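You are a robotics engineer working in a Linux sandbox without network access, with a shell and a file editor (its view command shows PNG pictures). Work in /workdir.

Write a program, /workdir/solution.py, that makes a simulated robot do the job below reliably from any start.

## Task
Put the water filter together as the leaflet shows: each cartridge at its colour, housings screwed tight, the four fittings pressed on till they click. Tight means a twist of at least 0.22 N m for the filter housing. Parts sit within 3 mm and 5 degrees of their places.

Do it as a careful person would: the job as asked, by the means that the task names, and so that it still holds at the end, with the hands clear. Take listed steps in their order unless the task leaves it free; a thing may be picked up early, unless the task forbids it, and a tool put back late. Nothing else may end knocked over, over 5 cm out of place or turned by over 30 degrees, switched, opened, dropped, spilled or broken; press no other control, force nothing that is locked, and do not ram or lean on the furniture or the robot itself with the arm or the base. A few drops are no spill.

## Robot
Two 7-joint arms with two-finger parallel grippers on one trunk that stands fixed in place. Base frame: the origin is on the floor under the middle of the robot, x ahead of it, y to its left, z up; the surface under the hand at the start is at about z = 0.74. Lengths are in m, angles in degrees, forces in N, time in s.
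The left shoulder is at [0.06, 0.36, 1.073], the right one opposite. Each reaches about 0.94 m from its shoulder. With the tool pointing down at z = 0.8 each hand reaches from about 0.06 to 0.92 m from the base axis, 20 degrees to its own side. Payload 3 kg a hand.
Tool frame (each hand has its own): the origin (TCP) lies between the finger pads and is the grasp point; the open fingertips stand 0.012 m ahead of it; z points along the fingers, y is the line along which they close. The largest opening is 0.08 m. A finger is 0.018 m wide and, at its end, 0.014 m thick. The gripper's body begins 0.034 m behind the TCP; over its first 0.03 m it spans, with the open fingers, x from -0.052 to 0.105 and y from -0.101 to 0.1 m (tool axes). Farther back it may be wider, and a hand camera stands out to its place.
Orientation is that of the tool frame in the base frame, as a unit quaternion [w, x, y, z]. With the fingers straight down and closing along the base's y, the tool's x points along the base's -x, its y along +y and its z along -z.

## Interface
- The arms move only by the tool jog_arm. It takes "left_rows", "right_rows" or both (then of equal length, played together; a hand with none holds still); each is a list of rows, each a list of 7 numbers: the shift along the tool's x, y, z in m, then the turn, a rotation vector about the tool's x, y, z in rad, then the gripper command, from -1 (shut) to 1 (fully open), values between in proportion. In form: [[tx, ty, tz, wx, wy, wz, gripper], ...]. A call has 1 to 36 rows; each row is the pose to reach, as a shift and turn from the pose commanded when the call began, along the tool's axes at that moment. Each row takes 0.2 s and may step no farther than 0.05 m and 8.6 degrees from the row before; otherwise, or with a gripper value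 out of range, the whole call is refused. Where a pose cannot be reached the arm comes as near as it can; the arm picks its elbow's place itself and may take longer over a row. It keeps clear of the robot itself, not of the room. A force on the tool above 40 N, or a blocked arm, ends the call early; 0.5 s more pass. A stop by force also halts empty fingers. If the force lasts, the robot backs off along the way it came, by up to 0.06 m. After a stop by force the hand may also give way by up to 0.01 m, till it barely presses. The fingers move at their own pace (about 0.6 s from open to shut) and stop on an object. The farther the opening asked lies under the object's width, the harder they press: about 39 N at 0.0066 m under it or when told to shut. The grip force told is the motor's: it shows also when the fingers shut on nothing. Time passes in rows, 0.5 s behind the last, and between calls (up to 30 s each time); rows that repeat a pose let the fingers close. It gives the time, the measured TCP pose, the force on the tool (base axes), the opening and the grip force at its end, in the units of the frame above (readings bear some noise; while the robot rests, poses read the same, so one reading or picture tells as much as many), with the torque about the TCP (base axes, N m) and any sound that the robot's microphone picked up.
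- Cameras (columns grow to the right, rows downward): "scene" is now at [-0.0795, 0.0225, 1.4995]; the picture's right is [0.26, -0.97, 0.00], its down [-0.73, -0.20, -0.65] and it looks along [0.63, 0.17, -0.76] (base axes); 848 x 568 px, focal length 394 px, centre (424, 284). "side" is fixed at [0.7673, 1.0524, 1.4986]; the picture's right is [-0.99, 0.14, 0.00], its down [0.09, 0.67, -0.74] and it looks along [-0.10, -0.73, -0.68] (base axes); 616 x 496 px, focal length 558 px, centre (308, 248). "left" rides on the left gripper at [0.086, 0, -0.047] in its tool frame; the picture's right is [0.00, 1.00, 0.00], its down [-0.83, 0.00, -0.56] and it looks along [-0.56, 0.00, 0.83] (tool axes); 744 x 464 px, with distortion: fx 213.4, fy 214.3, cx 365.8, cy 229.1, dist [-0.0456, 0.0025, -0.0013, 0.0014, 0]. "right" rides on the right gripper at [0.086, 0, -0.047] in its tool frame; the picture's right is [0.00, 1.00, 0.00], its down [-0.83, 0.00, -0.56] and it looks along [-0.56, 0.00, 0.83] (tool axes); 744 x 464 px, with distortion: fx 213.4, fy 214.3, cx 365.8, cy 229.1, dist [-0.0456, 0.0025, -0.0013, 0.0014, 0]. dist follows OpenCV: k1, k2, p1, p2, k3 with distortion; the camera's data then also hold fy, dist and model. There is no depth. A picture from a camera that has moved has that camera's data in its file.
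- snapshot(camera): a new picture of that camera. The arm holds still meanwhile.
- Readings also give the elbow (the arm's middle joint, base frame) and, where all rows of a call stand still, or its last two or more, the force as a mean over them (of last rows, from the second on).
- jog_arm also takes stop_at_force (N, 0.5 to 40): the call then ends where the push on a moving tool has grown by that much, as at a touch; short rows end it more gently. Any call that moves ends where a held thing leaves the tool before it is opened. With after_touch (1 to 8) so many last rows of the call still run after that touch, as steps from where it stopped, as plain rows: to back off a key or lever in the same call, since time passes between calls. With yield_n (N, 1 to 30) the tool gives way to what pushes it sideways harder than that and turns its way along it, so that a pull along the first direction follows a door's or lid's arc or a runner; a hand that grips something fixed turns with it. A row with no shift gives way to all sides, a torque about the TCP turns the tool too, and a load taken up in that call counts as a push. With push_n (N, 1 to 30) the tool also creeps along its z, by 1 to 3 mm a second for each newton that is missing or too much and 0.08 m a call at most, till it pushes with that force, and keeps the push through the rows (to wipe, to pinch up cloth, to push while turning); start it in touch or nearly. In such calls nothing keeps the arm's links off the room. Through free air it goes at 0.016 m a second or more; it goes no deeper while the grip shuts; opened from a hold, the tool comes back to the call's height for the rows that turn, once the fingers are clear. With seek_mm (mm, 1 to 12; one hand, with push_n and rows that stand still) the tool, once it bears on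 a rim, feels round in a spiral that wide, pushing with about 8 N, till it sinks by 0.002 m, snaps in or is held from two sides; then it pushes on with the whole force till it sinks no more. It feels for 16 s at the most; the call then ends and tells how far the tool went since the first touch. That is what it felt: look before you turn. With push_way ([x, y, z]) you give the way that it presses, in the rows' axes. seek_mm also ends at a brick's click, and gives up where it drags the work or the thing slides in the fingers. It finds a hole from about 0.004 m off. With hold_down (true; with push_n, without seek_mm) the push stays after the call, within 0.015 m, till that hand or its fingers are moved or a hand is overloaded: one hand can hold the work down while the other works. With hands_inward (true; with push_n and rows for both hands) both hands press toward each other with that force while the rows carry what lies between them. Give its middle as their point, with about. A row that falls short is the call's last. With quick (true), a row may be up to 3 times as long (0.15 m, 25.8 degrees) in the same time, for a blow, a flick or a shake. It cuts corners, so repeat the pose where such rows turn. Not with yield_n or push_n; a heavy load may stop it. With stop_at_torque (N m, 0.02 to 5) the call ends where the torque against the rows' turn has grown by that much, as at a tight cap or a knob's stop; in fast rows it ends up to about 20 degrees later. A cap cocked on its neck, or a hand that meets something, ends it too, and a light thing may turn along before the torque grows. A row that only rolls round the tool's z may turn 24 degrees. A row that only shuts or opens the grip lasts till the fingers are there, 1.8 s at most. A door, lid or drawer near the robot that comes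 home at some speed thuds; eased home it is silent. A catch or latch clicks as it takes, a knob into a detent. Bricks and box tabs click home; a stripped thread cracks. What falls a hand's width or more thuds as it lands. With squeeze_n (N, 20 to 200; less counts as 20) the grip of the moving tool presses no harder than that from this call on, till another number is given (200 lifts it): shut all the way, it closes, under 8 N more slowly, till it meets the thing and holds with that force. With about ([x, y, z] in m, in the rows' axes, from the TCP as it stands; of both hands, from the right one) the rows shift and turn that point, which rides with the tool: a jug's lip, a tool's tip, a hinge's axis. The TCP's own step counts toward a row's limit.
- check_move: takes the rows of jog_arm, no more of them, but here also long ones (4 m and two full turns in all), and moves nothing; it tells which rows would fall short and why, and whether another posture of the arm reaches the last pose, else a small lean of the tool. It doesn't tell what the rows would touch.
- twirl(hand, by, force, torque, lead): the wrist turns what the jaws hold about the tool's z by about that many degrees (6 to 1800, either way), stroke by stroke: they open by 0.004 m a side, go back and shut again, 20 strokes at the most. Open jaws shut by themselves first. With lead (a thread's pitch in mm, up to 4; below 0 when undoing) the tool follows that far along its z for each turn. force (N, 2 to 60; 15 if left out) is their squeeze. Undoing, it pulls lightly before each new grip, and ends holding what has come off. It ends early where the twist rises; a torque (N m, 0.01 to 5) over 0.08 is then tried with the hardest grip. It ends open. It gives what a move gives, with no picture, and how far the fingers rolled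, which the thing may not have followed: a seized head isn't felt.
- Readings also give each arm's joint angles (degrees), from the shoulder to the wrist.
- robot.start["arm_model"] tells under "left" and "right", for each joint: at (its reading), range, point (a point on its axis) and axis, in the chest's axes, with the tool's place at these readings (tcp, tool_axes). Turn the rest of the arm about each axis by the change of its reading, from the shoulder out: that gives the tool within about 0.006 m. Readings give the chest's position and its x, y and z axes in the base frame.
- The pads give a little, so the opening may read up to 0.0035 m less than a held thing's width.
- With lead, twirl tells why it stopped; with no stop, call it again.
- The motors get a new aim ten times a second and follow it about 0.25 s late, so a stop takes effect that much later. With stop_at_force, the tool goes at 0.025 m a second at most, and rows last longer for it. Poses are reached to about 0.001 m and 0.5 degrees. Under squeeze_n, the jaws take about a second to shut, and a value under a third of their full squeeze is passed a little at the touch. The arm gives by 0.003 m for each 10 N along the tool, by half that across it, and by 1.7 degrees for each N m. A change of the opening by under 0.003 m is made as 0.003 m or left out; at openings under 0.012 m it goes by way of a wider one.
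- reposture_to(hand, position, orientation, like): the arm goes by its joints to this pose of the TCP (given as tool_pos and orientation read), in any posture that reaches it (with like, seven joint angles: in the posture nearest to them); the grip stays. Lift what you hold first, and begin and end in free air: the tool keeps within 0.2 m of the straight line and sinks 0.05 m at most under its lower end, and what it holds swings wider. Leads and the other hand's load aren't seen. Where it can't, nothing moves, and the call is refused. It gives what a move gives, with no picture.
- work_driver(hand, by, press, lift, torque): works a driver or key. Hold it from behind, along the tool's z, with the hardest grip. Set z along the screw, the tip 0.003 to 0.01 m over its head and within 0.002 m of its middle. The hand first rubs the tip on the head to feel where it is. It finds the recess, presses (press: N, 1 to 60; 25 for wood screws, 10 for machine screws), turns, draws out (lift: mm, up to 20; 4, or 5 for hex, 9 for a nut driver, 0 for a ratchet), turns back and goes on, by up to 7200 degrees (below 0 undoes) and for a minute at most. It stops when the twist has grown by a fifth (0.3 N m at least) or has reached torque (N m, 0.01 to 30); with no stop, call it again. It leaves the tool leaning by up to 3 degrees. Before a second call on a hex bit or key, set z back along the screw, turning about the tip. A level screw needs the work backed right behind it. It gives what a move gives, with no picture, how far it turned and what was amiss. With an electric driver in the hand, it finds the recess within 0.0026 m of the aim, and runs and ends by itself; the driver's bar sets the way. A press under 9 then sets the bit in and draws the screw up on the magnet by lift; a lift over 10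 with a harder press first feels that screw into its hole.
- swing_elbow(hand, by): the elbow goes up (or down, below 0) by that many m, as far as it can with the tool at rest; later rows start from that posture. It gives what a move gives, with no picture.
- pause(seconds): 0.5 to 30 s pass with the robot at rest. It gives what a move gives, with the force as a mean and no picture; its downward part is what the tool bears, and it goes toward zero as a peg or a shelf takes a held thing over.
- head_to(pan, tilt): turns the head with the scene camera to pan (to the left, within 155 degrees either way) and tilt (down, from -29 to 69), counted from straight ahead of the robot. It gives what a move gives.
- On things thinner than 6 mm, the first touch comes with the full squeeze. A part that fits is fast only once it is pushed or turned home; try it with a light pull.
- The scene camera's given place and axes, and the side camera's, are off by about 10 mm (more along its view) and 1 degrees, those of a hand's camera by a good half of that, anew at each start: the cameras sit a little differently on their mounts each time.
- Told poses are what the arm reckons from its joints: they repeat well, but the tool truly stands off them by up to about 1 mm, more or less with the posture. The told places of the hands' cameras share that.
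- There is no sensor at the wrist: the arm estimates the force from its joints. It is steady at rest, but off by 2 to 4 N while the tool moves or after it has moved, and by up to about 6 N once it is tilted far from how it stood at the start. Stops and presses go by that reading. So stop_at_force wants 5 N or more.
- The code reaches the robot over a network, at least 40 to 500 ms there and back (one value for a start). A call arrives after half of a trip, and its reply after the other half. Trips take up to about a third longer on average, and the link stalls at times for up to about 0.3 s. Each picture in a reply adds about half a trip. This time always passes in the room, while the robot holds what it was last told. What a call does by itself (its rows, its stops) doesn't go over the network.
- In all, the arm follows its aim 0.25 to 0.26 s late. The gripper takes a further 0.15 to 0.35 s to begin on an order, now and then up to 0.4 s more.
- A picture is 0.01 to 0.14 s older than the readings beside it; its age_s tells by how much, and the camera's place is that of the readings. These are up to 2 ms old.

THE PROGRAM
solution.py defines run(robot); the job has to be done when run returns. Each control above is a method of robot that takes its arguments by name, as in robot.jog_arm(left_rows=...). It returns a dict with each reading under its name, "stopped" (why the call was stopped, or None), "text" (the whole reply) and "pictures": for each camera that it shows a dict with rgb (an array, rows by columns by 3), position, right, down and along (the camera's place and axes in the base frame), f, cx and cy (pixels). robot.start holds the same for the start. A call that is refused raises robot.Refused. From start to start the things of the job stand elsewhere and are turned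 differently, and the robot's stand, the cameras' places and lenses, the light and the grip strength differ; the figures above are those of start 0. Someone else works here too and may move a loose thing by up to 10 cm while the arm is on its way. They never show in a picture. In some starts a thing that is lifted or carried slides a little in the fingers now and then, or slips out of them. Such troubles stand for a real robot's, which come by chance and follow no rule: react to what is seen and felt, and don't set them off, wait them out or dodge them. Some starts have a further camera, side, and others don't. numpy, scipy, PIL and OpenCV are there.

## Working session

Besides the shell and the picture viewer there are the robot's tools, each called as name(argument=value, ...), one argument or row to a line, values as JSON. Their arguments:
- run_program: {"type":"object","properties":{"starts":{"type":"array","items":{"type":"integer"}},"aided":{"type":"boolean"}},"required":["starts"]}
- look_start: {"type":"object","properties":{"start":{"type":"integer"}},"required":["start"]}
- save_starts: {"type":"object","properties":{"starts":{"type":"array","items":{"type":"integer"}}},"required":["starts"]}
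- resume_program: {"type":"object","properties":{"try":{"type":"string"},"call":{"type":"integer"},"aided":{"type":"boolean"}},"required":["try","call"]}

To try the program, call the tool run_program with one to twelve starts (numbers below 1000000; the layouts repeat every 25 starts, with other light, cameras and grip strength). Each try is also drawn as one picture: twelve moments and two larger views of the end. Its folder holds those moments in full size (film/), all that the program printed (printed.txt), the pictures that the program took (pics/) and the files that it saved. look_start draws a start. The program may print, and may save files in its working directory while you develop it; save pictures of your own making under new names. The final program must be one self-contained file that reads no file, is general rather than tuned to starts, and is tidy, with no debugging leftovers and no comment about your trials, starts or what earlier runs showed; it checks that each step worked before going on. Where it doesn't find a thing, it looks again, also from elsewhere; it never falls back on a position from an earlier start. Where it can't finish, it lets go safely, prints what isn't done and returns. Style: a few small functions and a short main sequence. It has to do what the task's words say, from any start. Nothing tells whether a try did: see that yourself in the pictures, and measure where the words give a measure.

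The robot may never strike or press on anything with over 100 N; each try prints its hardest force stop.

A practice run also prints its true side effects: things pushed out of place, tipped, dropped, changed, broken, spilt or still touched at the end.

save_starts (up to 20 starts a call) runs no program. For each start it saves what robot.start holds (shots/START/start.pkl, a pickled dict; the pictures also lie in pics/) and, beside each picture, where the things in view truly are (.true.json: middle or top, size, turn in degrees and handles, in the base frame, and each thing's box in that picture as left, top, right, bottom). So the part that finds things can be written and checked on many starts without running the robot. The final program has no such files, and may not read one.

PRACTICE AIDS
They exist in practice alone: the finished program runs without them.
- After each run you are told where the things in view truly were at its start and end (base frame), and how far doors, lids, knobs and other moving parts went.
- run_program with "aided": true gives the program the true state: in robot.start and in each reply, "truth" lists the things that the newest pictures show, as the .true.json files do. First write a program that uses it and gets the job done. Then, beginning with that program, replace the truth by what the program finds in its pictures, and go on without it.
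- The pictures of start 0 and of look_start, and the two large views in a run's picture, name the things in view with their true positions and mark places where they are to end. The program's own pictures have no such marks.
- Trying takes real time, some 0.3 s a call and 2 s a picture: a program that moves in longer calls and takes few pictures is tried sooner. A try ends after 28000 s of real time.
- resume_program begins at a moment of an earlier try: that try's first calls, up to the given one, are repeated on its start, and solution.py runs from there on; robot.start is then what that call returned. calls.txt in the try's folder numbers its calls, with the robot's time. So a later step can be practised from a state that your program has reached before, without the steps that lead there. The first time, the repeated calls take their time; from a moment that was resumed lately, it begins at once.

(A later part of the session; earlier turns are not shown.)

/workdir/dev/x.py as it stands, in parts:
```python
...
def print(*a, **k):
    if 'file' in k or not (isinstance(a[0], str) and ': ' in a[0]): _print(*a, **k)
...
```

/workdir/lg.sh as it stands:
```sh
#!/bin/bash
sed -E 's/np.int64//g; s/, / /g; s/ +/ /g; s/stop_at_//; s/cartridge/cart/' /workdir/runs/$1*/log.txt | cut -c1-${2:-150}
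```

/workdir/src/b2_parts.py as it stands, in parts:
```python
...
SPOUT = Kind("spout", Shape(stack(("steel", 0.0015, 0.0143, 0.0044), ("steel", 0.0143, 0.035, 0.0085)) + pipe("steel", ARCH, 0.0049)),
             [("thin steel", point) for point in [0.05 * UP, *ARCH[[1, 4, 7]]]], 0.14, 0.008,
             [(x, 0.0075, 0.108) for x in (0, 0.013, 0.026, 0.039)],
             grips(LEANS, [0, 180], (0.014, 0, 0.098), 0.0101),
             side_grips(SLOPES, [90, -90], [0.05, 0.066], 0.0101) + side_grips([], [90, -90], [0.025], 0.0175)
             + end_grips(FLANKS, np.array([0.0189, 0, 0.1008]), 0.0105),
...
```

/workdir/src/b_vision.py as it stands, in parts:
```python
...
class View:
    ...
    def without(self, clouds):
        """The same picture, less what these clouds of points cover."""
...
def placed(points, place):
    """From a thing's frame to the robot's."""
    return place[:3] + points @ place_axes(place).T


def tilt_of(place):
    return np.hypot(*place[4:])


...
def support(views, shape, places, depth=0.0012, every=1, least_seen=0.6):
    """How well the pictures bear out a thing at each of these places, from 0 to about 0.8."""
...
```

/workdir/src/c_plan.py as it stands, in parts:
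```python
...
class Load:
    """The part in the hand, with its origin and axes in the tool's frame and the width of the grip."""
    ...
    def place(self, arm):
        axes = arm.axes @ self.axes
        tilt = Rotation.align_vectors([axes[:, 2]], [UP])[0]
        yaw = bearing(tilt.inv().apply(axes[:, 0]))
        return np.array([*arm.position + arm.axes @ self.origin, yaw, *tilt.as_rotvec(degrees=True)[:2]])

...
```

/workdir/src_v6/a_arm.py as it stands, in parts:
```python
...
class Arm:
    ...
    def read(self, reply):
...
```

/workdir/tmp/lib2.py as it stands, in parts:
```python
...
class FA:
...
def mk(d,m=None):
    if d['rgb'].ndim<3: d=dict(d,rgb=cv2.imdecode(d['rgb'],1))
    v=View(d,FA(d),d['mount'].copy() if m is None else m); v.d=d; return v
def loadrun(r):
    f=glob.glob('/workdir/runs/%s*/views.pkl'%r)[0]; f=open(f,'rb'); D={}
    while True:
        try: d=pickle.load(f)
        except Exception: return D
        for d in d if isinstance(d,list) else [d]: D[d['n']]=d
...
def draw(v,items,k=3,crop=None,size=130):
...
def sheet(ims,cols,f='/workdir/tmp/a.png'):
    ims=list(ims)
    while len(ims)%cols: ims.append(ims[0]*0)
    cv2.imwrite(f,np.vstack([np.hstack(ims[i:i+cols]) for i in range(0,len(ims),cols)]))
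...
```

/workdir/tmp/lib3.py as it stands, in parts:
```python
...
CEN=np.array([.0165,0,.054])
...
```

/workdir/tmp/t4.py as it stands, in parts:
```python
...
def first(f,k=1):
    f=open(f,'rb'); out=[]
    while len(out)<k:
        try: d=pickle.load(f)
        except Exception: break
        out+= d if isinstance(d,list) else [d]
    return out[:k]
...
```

resume_program(
  try="052_start104",
  call=632,
  aided=true,
)

```text
start 104: the program ran to its end; ended at 2227 s after 472 calls; force stops 2, the hardest at 50 N; side effects: none; picture: runs/053_start104/film.png
truly, at the start (base frame, m): filter base middle [0.655, 0.279, 0.765], turned -134.0 degrees; housing seal middle [0.595, 0.393, 0.758], turned -141.0 degrees; sediment cartridge middle [0.856, 0.453, 0.785], turned -137.0 degrees; housing seal middle [0.533, 0.342, 0.758], turned -141.0 degrees; carbon cartridge middle [0.936, 0.608, 0.785], turned -128.0 degrees; housing seal middle [0.472, 0.291, 0.758], turned -141.0 degrees; mineral cartridge middle [0.878, 0.513, 0.785], turned -124.0 degrees; filter housing middle [0.496, 0.091, 0.794], turned -142.0 degrees; filter housing middle [0.427, 0.203, 0.794], turned -110.0 degrees; filter housing middle [0.4, 0.005, 0.794], turned -140.0 degrees; spout middle [0.826, 0.679, 0.801], turned -137.0 degrees; tap knob middle [0.719, 0.552, 0.758], turned -137.0 degrees; inlet elbow middle [0.791, 0.628, 0.766], turned -137.0 degrees; drain stopper middle [0.755, 0.586, 0.762], turned -137.0 degrees; feeder leaflet middle [0.651, -0.015, 0.873], turned 45.0 degrees; seal board middle [0.534, 0.342, 0.749], turned -140.0 degrees
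truly, at the end (base frame, m): filter base middle [0.629, 0.281, 0.765], turned -134.0 degrees; housing seal middle [0.633, 0.284, 0.776], turned -151.0 degrees; sediment cartridge middle [0.694, 0.347, 0.819], turned 142.0 degrees; housing seal middle [0.694, 0.347, 0.776], turned -162.0 degrees; carbon cartridge middle [0.632, 0.284, 0.819], turned 119.0 degrees; housing seal middle [0.571, 0.221, 0.776], turned -121.0 degrees; mineral cartridge middle [0.571, 0.221, 0.819], turned 176.0 degrees; filter housing middle [0.694, 0.347, 0.832], turned 57.0 degrees; filter housing middle [0.571, 0.221, 0.833], turned 81.0 degrees; filter housing middle [0.632, 0.284, 0.832], turned -3.0 degrees; spout middle [0.42, 0.22, 0.748], turned -62.0 degrees; tap knob middle [0.502, 0.185, 0.784], turned 143.0 degrees; inlet elbow middle [0.754, 0.386, 0.792], turned -135.0 degrees; drain stopper middle [0.725, 0.414, 0.788], turned 123.0 degrees; seal board middle [0.535, 0.343, 0.749], turned -140.0 degrees; fittings board middle [0.777, 0.607, 0.751], turned -137.0 degrees
spout: stopped in row 15 (left hand): the held thing left the tool; the commanded pose is now the measured one
spout: it is out of reach
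spout: stopped in row 13 (left hand): the held thing left the tool; the commanded pose is now the measured one
spout: it does not come into line
spout: stopped in row 2 (left hand): the held thing left the tool; the commanded pose is now the measured one
spout the spout could not be fitted
Stopped the spout could not be fitted
fitted 12
```

```bash
cd /workdir; ./lg.sh 053 170 | grep -v "sight board\|spout False\|base ok" | head -120
```

```text
 0 0 ===== spout [-0.162 -0.022 0 90] [0.0 0.0 0.0]
 0 0 HUNT spout
 14 1145 sight spout ok [0.6398 0.4848 0.7517 113 47 -82] [0.61 0.6 0.49] err [0.8 -0.5 1.0] yaw 168.2 tilt 94
 14 1145 found [0.6398 0.4848 0.7517 113 47 -82] 13s
 14 1145 plan [270.0 -90.0 -0.0 -0.008 0.025 0.018 0.0 3.0] pick [30.0 5.0] [0.3568 0.1784 0.7484 -60 -45 78] swing 0 8s
 18 1162 sight spout ok [0.6402 0.4861 0.7509 130 45 -79] [0.59] err [1.2 0.6 -0.9] yaw -175.1 tilt 94
 20 1164 sight spout ok [0.6403 0.4856 0.7506 128 45 -79] [0.58] err [1.3 0.3 -0.8] yaw -177.0 tilt 94
 25 1173 taken 0.0175 0.0175 dz -2.9
 31 1189 load ok ([0.3] 'err [0.2 0.4 -2.1] yaw 13.1 tilt 89') 0.0175 
 33 1196 press 8 left 0.1
 35 1198 HUNT spout
 39 1204 MOVED spout [0.412 0.191 0.748] -145.0 94 from [0.412 0.191 0.778]
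 39 1204 UNTWIST [-114.3 44.3 142.7 162.7 -29.5 59.0 -26.4]
 42 1223 now [-15.6 -27.9 2.3 139.3 1.0 68.8 -13.9] [0.45 0.45 1.12 -0.0 -0.344]
 52 1241 sight spout ok [0.3567 0.1788 0.7513 -56 -46 81] [0.58 0.58 0.61] err [-0.3 0.2 -0.4] yaw 178.8 tilt 94
 52 1241 found [0.3567 0.1788 0.7513 -56 -46 81] 16s
 52 1241 plan [90.0 50.0 -0.0 -0.012 0.05 0.01 0.0 6.0] pick [29.0 -43.0] [0.5356 0.1530 0.7760 -50 0 0] swing 0 10s
 56 1266 sight spout ok [0.3577 0.1781 0.7579 -57 -50 85] [0.64] err [0.1 -0.1 1.6] yaw 177.5 tilt 94
 58 1268 sight spout ok [0.3572 0.1782 0.7547 -73 -51 85] [0.58] err [-0.2 1.1 2.4] yaw 162.0 tilt 94
 63 1278 taken 0.0097 0.0097 dz -1.6
 65 1283 !! {} the held thing left the tool; the comman [] [0.445 0.21 0.813] [2.5 0.0 -0.8] 0.0
 65 1283 TROUBLE <run_path>.Trouble: stopped in row 15 (left hand): the held thing left
 71 1293 MOVED spout [0.48 0.257 0.752] -62.0 94 from [0.412 0.191 0.748]
 71 1293 HUNT spout
 85 1322 sight spout ok [0.4304 0.2292 0.7530 122 -20 94] [0.62 0.66 0.6] err [0.2 -1.2 0.7] yaw -86.1 tilt 94
 85 1322 found [0.4304 0.2292 0.7530 122 -20 94] 14s
 85 1322 plan [-90.0 110.0 -0.0 0.012 0.025 0.018 0.0 6.0] pick [10.0 14.0] [0.4247 0.0756 0.7485 330 78 -45] swing 0 9s
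 89 1344 sight spout ok [0.4315 0.2301 0.7575 125 -18 99] [0.6] err [2.2 -2.1 2.3] yaw -83.1 tilt 94
 91 1346 sight spout ok [0.4325 0.2304 0.7551 123 -19 97] [0.61] err [3.0 -1.2 1.5] yaw -84.9 tilt 94
 96 1356 taken 0.0177 0.0177 dz -1.5
 101 1365 load SLID ([0.12] 'err [0.8 0.9 -3.4] yaw -95.0 tilt 91') 0.0177 [0.4242 0.0758 0.7725 -30 76 -43]err [1.2 0.6 -5.3] yaw -95.0 tilt 91
 103 1367 load ok ([0.13] 'err [1.1 0.2 -5.8] yaw -105.5 tilt 93') 0.0177 
 105 1374 press 8 left -2.4
 107 1377 HUNT spout
 107 1377 UNTWIST [140.0 -55.8 -115.4 138.3 -65.3 35.4 -45.7]
 110 1386 now [-15.2 -28.0 1.9 139.5 1.1 68.3 -13.8] [0.45 0.451 1.12 0.229 0.229]
 113 1391 MOVED spout [0.413 0.019 0.748] -126.0 94 from [0.411 0.02 0.78]
 125 1418 sight spout ok [0.4269 0.0735 0.7520 325 81 -49] [0.57 0.52 0.63] err [0.2 -0.1 -1.1] yaw -178.8 tilt 94
 125 1418 found [0.4269 0.0735 0.7520 325 81 -49] 14s
 125 1418 plan [-90.0 45.0 -0.0 0.008 0.05 0.01 0.0 3.0] pick [-121.0 -49.0] [0.5347 0.1531 0.7760 130 0 0] swing 0 9s
 129 1439 sight spout ok [0.4269 0.0741 0.7556 347 87 -53] [0.74] err [-0.7 0.8 2.1] yaw -157.3 tilt 94
 131 1442 sight spout ok [0.4275 0.0739 0.7531 341 84 -51] [0.61] err [0.2 0.5 0.9] yaw -162.9 tilt 94
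 136 1452 taken 0.01 0.01 dz -0.3
 140 1464 SHORT travel align [0.46 0.21 0.82 34.67 42.01] for [0.46 0.21 0.81 40.0 45.0] [-63.0 99.0 77.0 156.0 -141.0 117.0 119.0] row 3 (row 3: joint 2 7 at its end; sh
 141 1466 SHORT travel align [0.46 0.21 0.82 35.06 42.5] for [0.46 0.21 0.81 40.0 45.0] [-63.0 98.0 77.0 156.0 -142.0 117.0 119.0] row 1 (row 1: joint 2 7 at its end; sho
 142 1466 load SLID ([0.08] 'err [1.5 1.1 1.9] yaw 0.1 tilt 2') 0.01 [0.4551 0.2106 0.7676 125 -6 10]err [2.4 1.6 -1.3] yaw 0.1 tilt 2
 144 1470 SHORT travel align [0.48 0.19 0.87 36.49 46.69] for [0.53 0.15 0.86 39.93 54.34] [-55.0 98.0 84.0 152.0 -138.0 124.0 119.0] row 4 (row 4: joint 2 7 at its end; 
 145 1471 SHORT travel align [0.5 0.18 0.86 36.9 48.72] for [0.53 0.15 0.86 39.93 54.34] [-52.0 99.0 84.0 149.0 -141.0 125.0 119.0] row 2 (row 2: joint 2 7 at its end; sh
 146 1471 load SLID ([0.11] 'err [2.8 2.0 -1.3] yaw -0.1 tilt 5') 0.01 [0.4908 0.1763 0.8102 127 -8 13]err [1.6 1.1 -3.4] yaw -0.1 tilt 5
 148 1476 SHORT travel align [0.52 0.16 0.86 38.08 58.84] for [0.53 0.15 0.86 39.86 63.67] [-44.0 99.0 80.0 143.0 -151.0 130.0 119.0] row 3 (row 3: joint 2 7 at its end; 
 150 1478 load SLID ([0.13] 'err [2.4 1.2 -3.3] yaw -0.4 tilt 20') 0.01 [0.5335 0.1528 0.8044 130 -1 3]err [2.6 1.3 -4.3] yaw -0.4 tilt 20
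 152 1481 load SLID ([0.13] 'err [1.8 1.1 -4.0] yaw 0.3 tilt 23') 0.01 [0.5363 0.1557 0.8047 130 4 -1]err [1.7 0.9 -2.8] yaw 0.3 tilt 23
 153 1484 SHORT travel align [0.53 0.15 0.86 40.12 66.76] for [0.53 0.15 0.86 39.88 63.68] [-38.0 99.0 78.0 139.0 -158.0 136.0 118.0] row 1 (row 1: joint 2 7 at its end; 
 154 1484 load ok ([0.13] 'err [1.7 0.9 -2.8] yaw 0.3 tilt 23') 0.01 
 156 1488 SHORT g feel [0.53 0.15 0.86 39.4 63.71] for [0.53 0.15 0.82 39.88 63.68] [-39.0 99.0 79.0 140.0 -156.0 134.0 119.0] row 2 (row 2: joint 2 7 at its end; short b
 157 1489 SHORT press g [0.53 0.15 0.85 38.86 64.0] for [0.53 0.15 0.83 39.88 63.68] [-40.0 98.0 78.0 140.0 -156.0 133.0 119.0] row 1 (row 1: joint 2 7 at its end; short 
 157 1489 TROUBLE <run_path>.Trouble: it is out of reach
 164 1507 press 8 left 9.6
 167 1513 press 5 left 8.8
 168 1515 press 8 left 5.3
 168 1515 felt at [1.5 0.0]
 174 1524 MOVED spout [0.411 0.014 0.748] -122.0 94 from [0.413 0.019 0.748]
 174 1524 HUNT spout
 189 1555 sight spout ok [0.4209 0.0700 0.7534 336 87 -43] [0.56 0.54 0.57] err [0.6 0.5 -0.3] yaw -172.3 tilt 94
 189 1555 found [0.4209 0.0700 0.7534 336 87 -43] 14s
 189 1555 plan [-90.0 50.0 -0.0 0.008 0.05 0.01 0.0 3.0] pick [-117.0 -47.0] [0.5348 0.1535 0.7760 130 0 0] swing 0 9s
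 193 1576 sight spout ok [0.4218 0.0695 0.7568 348 91 -47] [0.68] err [0.3 0.4 2.0] yaw -159.6 tilt 94
 195 1578 sight spout ok [0.4215 0.0702 0.7520 329 84 -42] [0.64] err [1.2 0.8 -1.3] yaw -178.7 tilt 94
 200 1587 taken 0.01 0.01 dz -0.5
 202 1592 !! {} the held thing left the tool; the comman [] [0.338 0.084 0.794] [2.4 -0.7 -2.3] 0.0
 202 1592 TROUBLE <run_path>.Trouble: stopped in row 13 (left hand): the held thing left
 208 1600 MOVED spout [0.373 0.082 0.748] -29.0 94 from [0.413 0.019 0.748]
 208 1600 HUNT spout
 210 1603 UNTWIST [-69.1 80.2 116.9 157.6 -61.4 90.6 1.0]
 213 1622 now [-15.2 -28.0 2.0 139.4 0.9 68.6 -13.9] [0.45 0.45 1.12 -0.115 -0.115]
 224 1641 sight spout ok [0.3177 0.0887 0.7540 436 41 89] [0.66 0.64 0.53] err [0.5 -1.1 2.0] yaw -164.6 tilt 94
 224 1641 found [0.3177 0.0887 0.7540 436 41 89] 15s
 224 1641 plan [-90.0 90.0 -0.0 0.008 0.025 0.018 0.0 3.0] pick [-26.0 -8.0] [0.3785 0.2597 0.7485 390 78 45] swing 0 10s
 227 1664 sight spout ok [0.3184 0.0883 0.7533 440 41 89] [0.68] err [1.1 -1.9 2.3] yaw -160.7 tilt 94
 229 1666 sight spout ok [0.3189 0.0876 0.7533 432 39 88] [0.62] err [1.8 -1.2 1.3] yaw -169.3 tilt 94
 234 1676 taken 0.0175 0.0175 dz -3.0
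 238 1682 load SLID ([0.22] 'err [0.1 -0.0 -1.4] yaw -0.9 tilt 86') 0.0175 [0.3797 0.2578 0.7552 30 64 37]err [-0.0 0.2 -7.8] yaw -0.9 tilt 86
 242 1688 load SLID ([0.25] 'err [-0.9 2.2 -7.2] yaw 179.6 tilt 102') 0.0175 [0.3800 0.2584 0.7663 30 74 42]err [-0.1 0.8 -11.7] yaw 179.6 tilt 102
 244 1692 load SLID ([0.17] 'err [-1.1 1.5 -12.1] yaw -179.8 tilt 107') 0.0175 [0.3789 0.2577 0.7817 30 81 48]err [-0.4 0.8 -11.2] yaw -179.8 tilt 107
 246 1695 load SLID ([0.25] 'err [0.3 -0.1 -10.8] yaw -179.2 tilt 103') 0.0175 [0.3800 0.2573 0.7660 30 73 43]err [1.3 -1.9 -16.1] yaw -179.2 tilt 103
 248 1698 load SLID ([0.19] 'err [-0.2 -0.0 -16.4] yaw -179.8 tilt 109') 0.0175 [0.3791 0.2579 0.7804 29 79 47]err [0.9 -1.0 -14.5] yaw -179.8 tilt 109
 248 1698 TROUBLE <run_path>.Trouble: it does not come into line
 254 1713 press 8 left 1.9
 260 1721 MOVED spout [0.369 0.077 0.748] -25.0 94 from [0.373 0.082 0.748]
 260 1721 HUNT spout
 273 1750 sight spout ok [0.3134 0.0794 0.7536 441 34 91] [0.65 0.63 0.57] err [0.6 -1.5 2.0] yaw -163.9 tilt 94
 273 1750 found [0.3134 0.0794 0.7536 441 34 91] 15s
 273 1750 plan [-90.0 90.0 -0.0 0.008 0.025 0.018 0.0 3.0] pick [-22.0 -8.0] [0.3785 0.2597 0.7485 390 78 45] swing 0 11s
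 277 1774 sight spout ok [0.3144 0.0782 0.7556 442 35 93] [0.66] err [1.5 -2.7 2.7] yaw -162.5 tilt 94
 279 1776 sight spout ok [0.3154 0.0778 0.7544 436 33 91] [0.66] err [2.6 -1.8 1.6] yaw -169.1 tilt 94
 284 1786 taken 0.0175 0.0175 dz -3.4
 288 1791 load ok ([0.27] 'err [-0.2 -0.1 -1.5] yaw 1.8 tilt 86') 0.0175 
 290 1798 press 8 left 1.7
 292 1800 HUNT spout
 296 1805 MOVED spout [0.421 0.222 0.748] -64.0 94 from [0.42 0.221 0.778]
 307 1832 sight spout ok [0.3790 0.2595 0.7519 396 82 49] [0.63 0.6 0.64] err [-0.3 -0.4 0.3] yaw -169.7 tilt 94
 307 1832 found [0.3790 0.2595 0.7519 396 82 49] 16s
 307 1832 plan [-90.0 90.0 -0.0 0.008 0.025 0.018 0.0 3.0] pick [-60.0 -6.0] [0.3785 0.2597 0.7485 390 78 45] swing 0 10s
 311 1855 sight spout ok [0.3796 0.2586 0.7530 404 85 50] [0.7] err [-0.3 -1.9 1.4] yaw -161.8 tilt 94
 313 1857 sight spout ok [0.3806 0.2573 0.7518 395 81 49] [0.64] err [1.6 -2.3 0.1] yaw -170.6 tilt 94
 318 1867 taken 0.0175 0.0175 dz -2.8
 320 1868 load SLID ([0.27] 'err [-0.3 -0.4 -1.7] yaw -15.8 tilt 88') 0.0175 [0.3782 0.2592 0.7613 30 69 40]err [-0.9 0.6 -7.7] yaw -15.8 tilt 88
 324 1874 load SLID ([0.26] 'err [-1.4 2.1 -7.5] yaw -178.6 tilt 99') 0.0175 [0.3799 0.2573 0.7715 29 76 43]err [-0.0 -0.4 -10.1] yaw -178.6 tilt 99
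 326 1877 load ok ([0.24] 'err [0.1 0.3 -10.2] yaw -178.9 tilt 102') 0.0175 
 329 1886 press 8 left 0.9
 331 1888 HUNT spout
 345 1919 sight spout ok [0.3762 0.2594 0.7542 403 83 51] [0.67 0.56 0.63] err [0.2 -1.1 1.8] yaw -164.4 tilt 94
 345 1919 found [0.3762 0.2594 0.7542 403 83 51] 17s
 345 1919 plan [-90.0 90.0 -0.0 0.008 0.025 0.018 0.0 3.0] pick [-60.0 -8.0] [0.3785 0.2597 0.7485 390 78 45] swing 0 10s
 349 1941 sight spout ok [0.3760 0.2590 0.7525 409 83 51] [0.69] err [-0.2 -1.9 2.1] yaw -157.9 tilt 94
 351 1944 sight spout ok [0.3767 0.2578 0.7513 394 79 51] [0.65] err [1.8 -1.5 0.1] yaw -172.5 tilt 94
 356 1953 taken 0.0177 0.0177 dz -2.9
 358 1955 load SLID ([0.26] 'err [-0.1 -0.5 -1.9] yaw -3.0 tilt 85') 0.0177 [0.3785 0.2601 0.7751 30 74 43]err [-0.2 -0.2 0.1] yaw -3.0 tilt 85
 360 1958 load ok ([0.4] 'err [0.6 -0.1 0.3] yaw -35.9 tilt 89') 0.0177 
 362 1965 press 8 left 1.4
```

```bash
cd /workdir; ./lg.sh 053 170 | grep -v "sight board\|spout False\|base ok" | tail -n +121 | grep -v "sight spout\|HUNT\|MOVED"; grep -h "held thing left" -B3 runs/05[012]*/log.txt | grep "taken\|!!" | cut -c1-130 | head -40
```

```text
 378 1999 found [0.3802 0.2602 0.7545 396 86 47] 17s
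 378 1999 plan [-90.0 90.0 -0.0 0.008 0.025 0.018 0.0 3.0] pick [-62.0 -8.0] [0.3785 0.2597 0.7485 390 78 45] swing 0 10s
 389 2032 taken 0.0177 0.0177 dz -2.5
 393 2036 load ok ([0.22] 'err [1.0 -0.1 -1.7] yaw -4.1 tilt 86') 0.0177 
 395 2043 press 8 left 2.2
 411 2078 found [0.3782 0.2581 0.7536 397 83 50] 17s
 411 2078 plan [-90.0 90.0 -0.0 0.008 0.025 0.018 0.0 3.0] pick [-60.0 -7.0] [0.3785 0.2597 0.7485 390 78 45] swing 0 11s
 422 2114 taken 0.0177 0.0177 dz -3.5
 424 2115 load SLID ([0.31] 'err [0.5 -1.1 -1.1] yaw -3.0 tilt 87') 0.0177 [0.3800 0.2581 0.7556 30 65 38]err [0.4 -0.9 -8.9] yaw -3.0 tilt 87
 425 2119 !! {} the held thing left the tool; the comman [] [0.391 0.238 0.797] [1.0 0.8 -1.5] 0.0
 425 2119 TROUBLE <run_path>.Trouble: stopped in row 2 (left hand): the held thing left 
 427 2122 UNTWIST [-97.2 11.5 110.5 163.3 -28.6 23.5 -19.7]
 430 2132 now [-15.3 -27.9 1.8 139.4 1.2 68.6 -13.9] [0.45 0.45 1.12 0.23 -0.115]
 446 2166 found [0.3919 0.2823 0.7536 387 90 34] 16s
 446 2166 plan [-90.0 90.0 -0.0 0.008 0.025 0.018 0.0 3.0] pick [-70.0 -6.0] [0.3785 0.2597 0.7485 390 78 45] swing 0 11s
 456 2199 taken 0.0177 0.0177 dz -2.3
 460 2203 load SLID ([0.23] 'err [0.0 0.1 -1.1] yaw -5.9 tilt 88') 0.0177 [0.3793 0.2587 0.7569 30 67 38]err [-0.5 0.2 -7.5] yaw -5.9 tilt 88
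 464 2209 load ok ([0.27] 'err [-1.4 0.9 -6.6] yaw -177.2 tilt 101') 0.0177 
 467 2218 press 8 left 1.7
 469 2221 GIVEN UP the spout could not be fitted
 287  538   taken 0.0368 0.0368 dz -0.3
 289  545   !! {} the held thing left the tool; the comman [] [0.589, 0.384, 0.872] [-0.3, -2.2, -2.5] 0.0
 122  207   taken 0.0372 0.0372 dz -0.2
 123  209   !! {} the held thing left the tool; the comman [] [0.825, 0.505, 0.857] [-0.2, 0.6, -0.3] 0.027
1177 2309   taken 0.0279 0.0279 dz 0.1
1180 2316   !! {} the held thing left the tool; the comman [] [0.614, 0.448, 0.793] [-0.2, 0.0, 0.3] 0.0
 720 1257   taken 0.0281 0.0281 dz 0.5
 722 1263   !! {} the held thing left the tool; the comman [] [0.713, 0.507, 0.799] [-0.3, 1.0, 0.2] 0.0
 173  298   taken 0.0376 0.0365 dz 0.0
 175  304   !! {} the held thing left the tool; the comman [] [0.662, 0.373, 0.893] [0.5, 0.1, 0.5] 0.0
 271  424   taken 0.0542 0.0542 dz 0.1
 273  426   !! {} the held thing left the tool; the comman [] [0.476, 0.158, 0.866] [2.4, -1.7, 0.0] 0.0
  96  183   taken 0.0044 0.0044 dz 0.6
 101  193   !! {'stop_at_force': 8} the held thing left the tool; the comman [] [0.696, 0.294, 0.803] [-1.3, 0.4, 0.9] 0.0
 365  703   taken 0.0547 0.0547 dz 0.1
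 367  707   !! {} the held thing left the tool; the comman [] [0.551, 0.149, 0.862] [0.1, 0.6, 0.2] 0.0
 625 1103   taken 0.01 0.01 dz -0.1
 627 1109   !! {} the held thing left the tool; the comman [] [0.641, 0.415, 0.877] [1.7, 1.3, 0.4] 0.0
 529  880   !! {} the held thing left the tool; the comman [] [0.772, 0.566, 0.807] [1.8, 0.7, -0.8] 0.0181
 188  341   taken 0.0378 0.0378 dz -0.1
 190  346   !! {} the held thing left the tool; the comman [] [0.74, 0.432, 0.865] [-1.1, 1.7, 0.1] 0.0155
 221  399   taken 0.0371 0.0371 dz 0.0
 222  401   !! {} the held thing left the tool; the comman [] [0.778, 0.47, 0.858] [-0.7, 1.2, -0.8] 0.0
```

```bash
cd /workdir; grep -c "at its end" runs/05[012]*/log.txt | grep -v ":0"; grep -h SHORT runs/05[012]*/log.txt | grep -v "at its end" | awk '{print $4,$5}' | sort | uniq -c | sort -rn | head;  grep -h "at its end" runs/05[012]*/log.txt | awk '{print $4,$5}' | sort | uniq -c | sort -rn | head; grep -h "at its end" runs/053*/log.txt | head -2 | cut -c130-; cat > tmp/t24.py <<'E'
os_=__import__('os'); os_.environ['PATCH']='0'
exec(open('/workdir/tmp/lib3.py').read())
D=loadrun('053'); ims=[]; prev=None
for n,d in D.items():
    if d['held']:
        h=prev['held'] if prev['held'] else d['held']
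        if not prev['held']: first=d['held']
        v=mk(d); p=Load(None,first['origin'],first['axes'],.01).place(FA(d)); T=[t for t in d['truth'] if t['name']=='spout']
        print(n,((placed(CEN,p)-T[0]['centre'])*1000).round(1),T[0]['tilt'],round(tilt_of(p)),support([v],SPOUT.shape,p,least_seen=.4).round(2),support([v.without(v.fingers)],SPOUT.shape,p,least_seen=.4).round(2),end=' | ')
        if n in(31,101,142,152,238,246,288,320,358,424,460,464): ims.append(draw(v,[(SPOUT.shape,p)],1.2,FA(d).position,330))
    prev=d
sheet(ims,4)
E
python tmp/t24.py
```

```text
runs/050_start79/log.txt:22
runs/050_start86/log.txt:24
runs/051_start94/log.txt:10
runs/051_start95/log.txt:4
runs/052_start104/log.txt:48
runs/052_start106/log.txt:8
     23 go travel
      3 go let_go
      2 travel back_off
      2 travel align
      1 let_go back_off
      1 feel g
     59 go travel
     48 travel views_round
      2 untwist _untw2
      2 travel back_off
      2 travel align
      1 let_go back_off
      1 go back_off
      1 feel g
0, 117.0, 119.0] row 3 (row 3: joint 2, 7 at its end; short by 0.009 m and 2.0 degrees)
, 117.0, 119.0] row 1 (row 1: joint 2, 7 at its end; short by 0.004 m and 3.0 degrees)
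31 [ 0.2  0.4 -2.1] 89 90 [0.3] [0.31] | 101 [ 0.8  0.9 -3.4] 91 90 [0.12] [0.29] | 103 [ 0.8  0.4 -3.9] 93 93 [0.11] [0.23] | 142 [1.5 1.1 1.9] 2 3 [0.08] [0.12] | 146 [1.7 1.3 1.7] 5 4 [0.12] [0.18] | 150 [1.6 0.6 1.6] 20 19 [0.06] [0.11] | 152 [0.6 0.1 1.8] 23 22 [0.07] [0.13] | 154 [0.6 0.1 1.8] 23 22 [0.09] [0.14] | 238 [ 0.1 -0.  -1.4] 86 90 [0.22] [0.33] | 242 [ 0.1  0.4 -1.1] 102 106 [0.25] [0.32] | 244 [-0.4  0.3 -1.6] 107 111 [0.26] [0.29] | 246 [-0.1 -0.1 -1.2] 103 107 [0.3] [0.35] | 248 [-0.9  0.5 -1.4] 109 113 [0.23] [0.27] | 288 [-0.2 -0.1 -1.5] 86 90 [0.27] [0.39] | 320 [-0.3 -0.4 -1.7] 88 90 [0.27] [0.4] | 324 [-0.3  0.1 -1.8] 99 101 [0.29] [0.41] | 326 [ 0.   0.5 -1.9] 102 103 [0.29] [0.37] | 358 [-0.1 -0.5 -1.9] 85 90 [0.26] [0.35] | 360 [ 0.7 -0.2 -1.7] 89 94 [0.26] [0.36] | 393 [ 1.  -0.1 -1.7] 86 90 [0.22] [0.34] | 424 [ 0.5 -1.1 -1.1] 87 90 [0.31] [0.48] | 460 [ 0.   0.1 -1.1] 88 90 [0.23] [0.35] | 464 [-0.2 -0.5 -0.5] 101 103 [0.29] [0.35] | 
```

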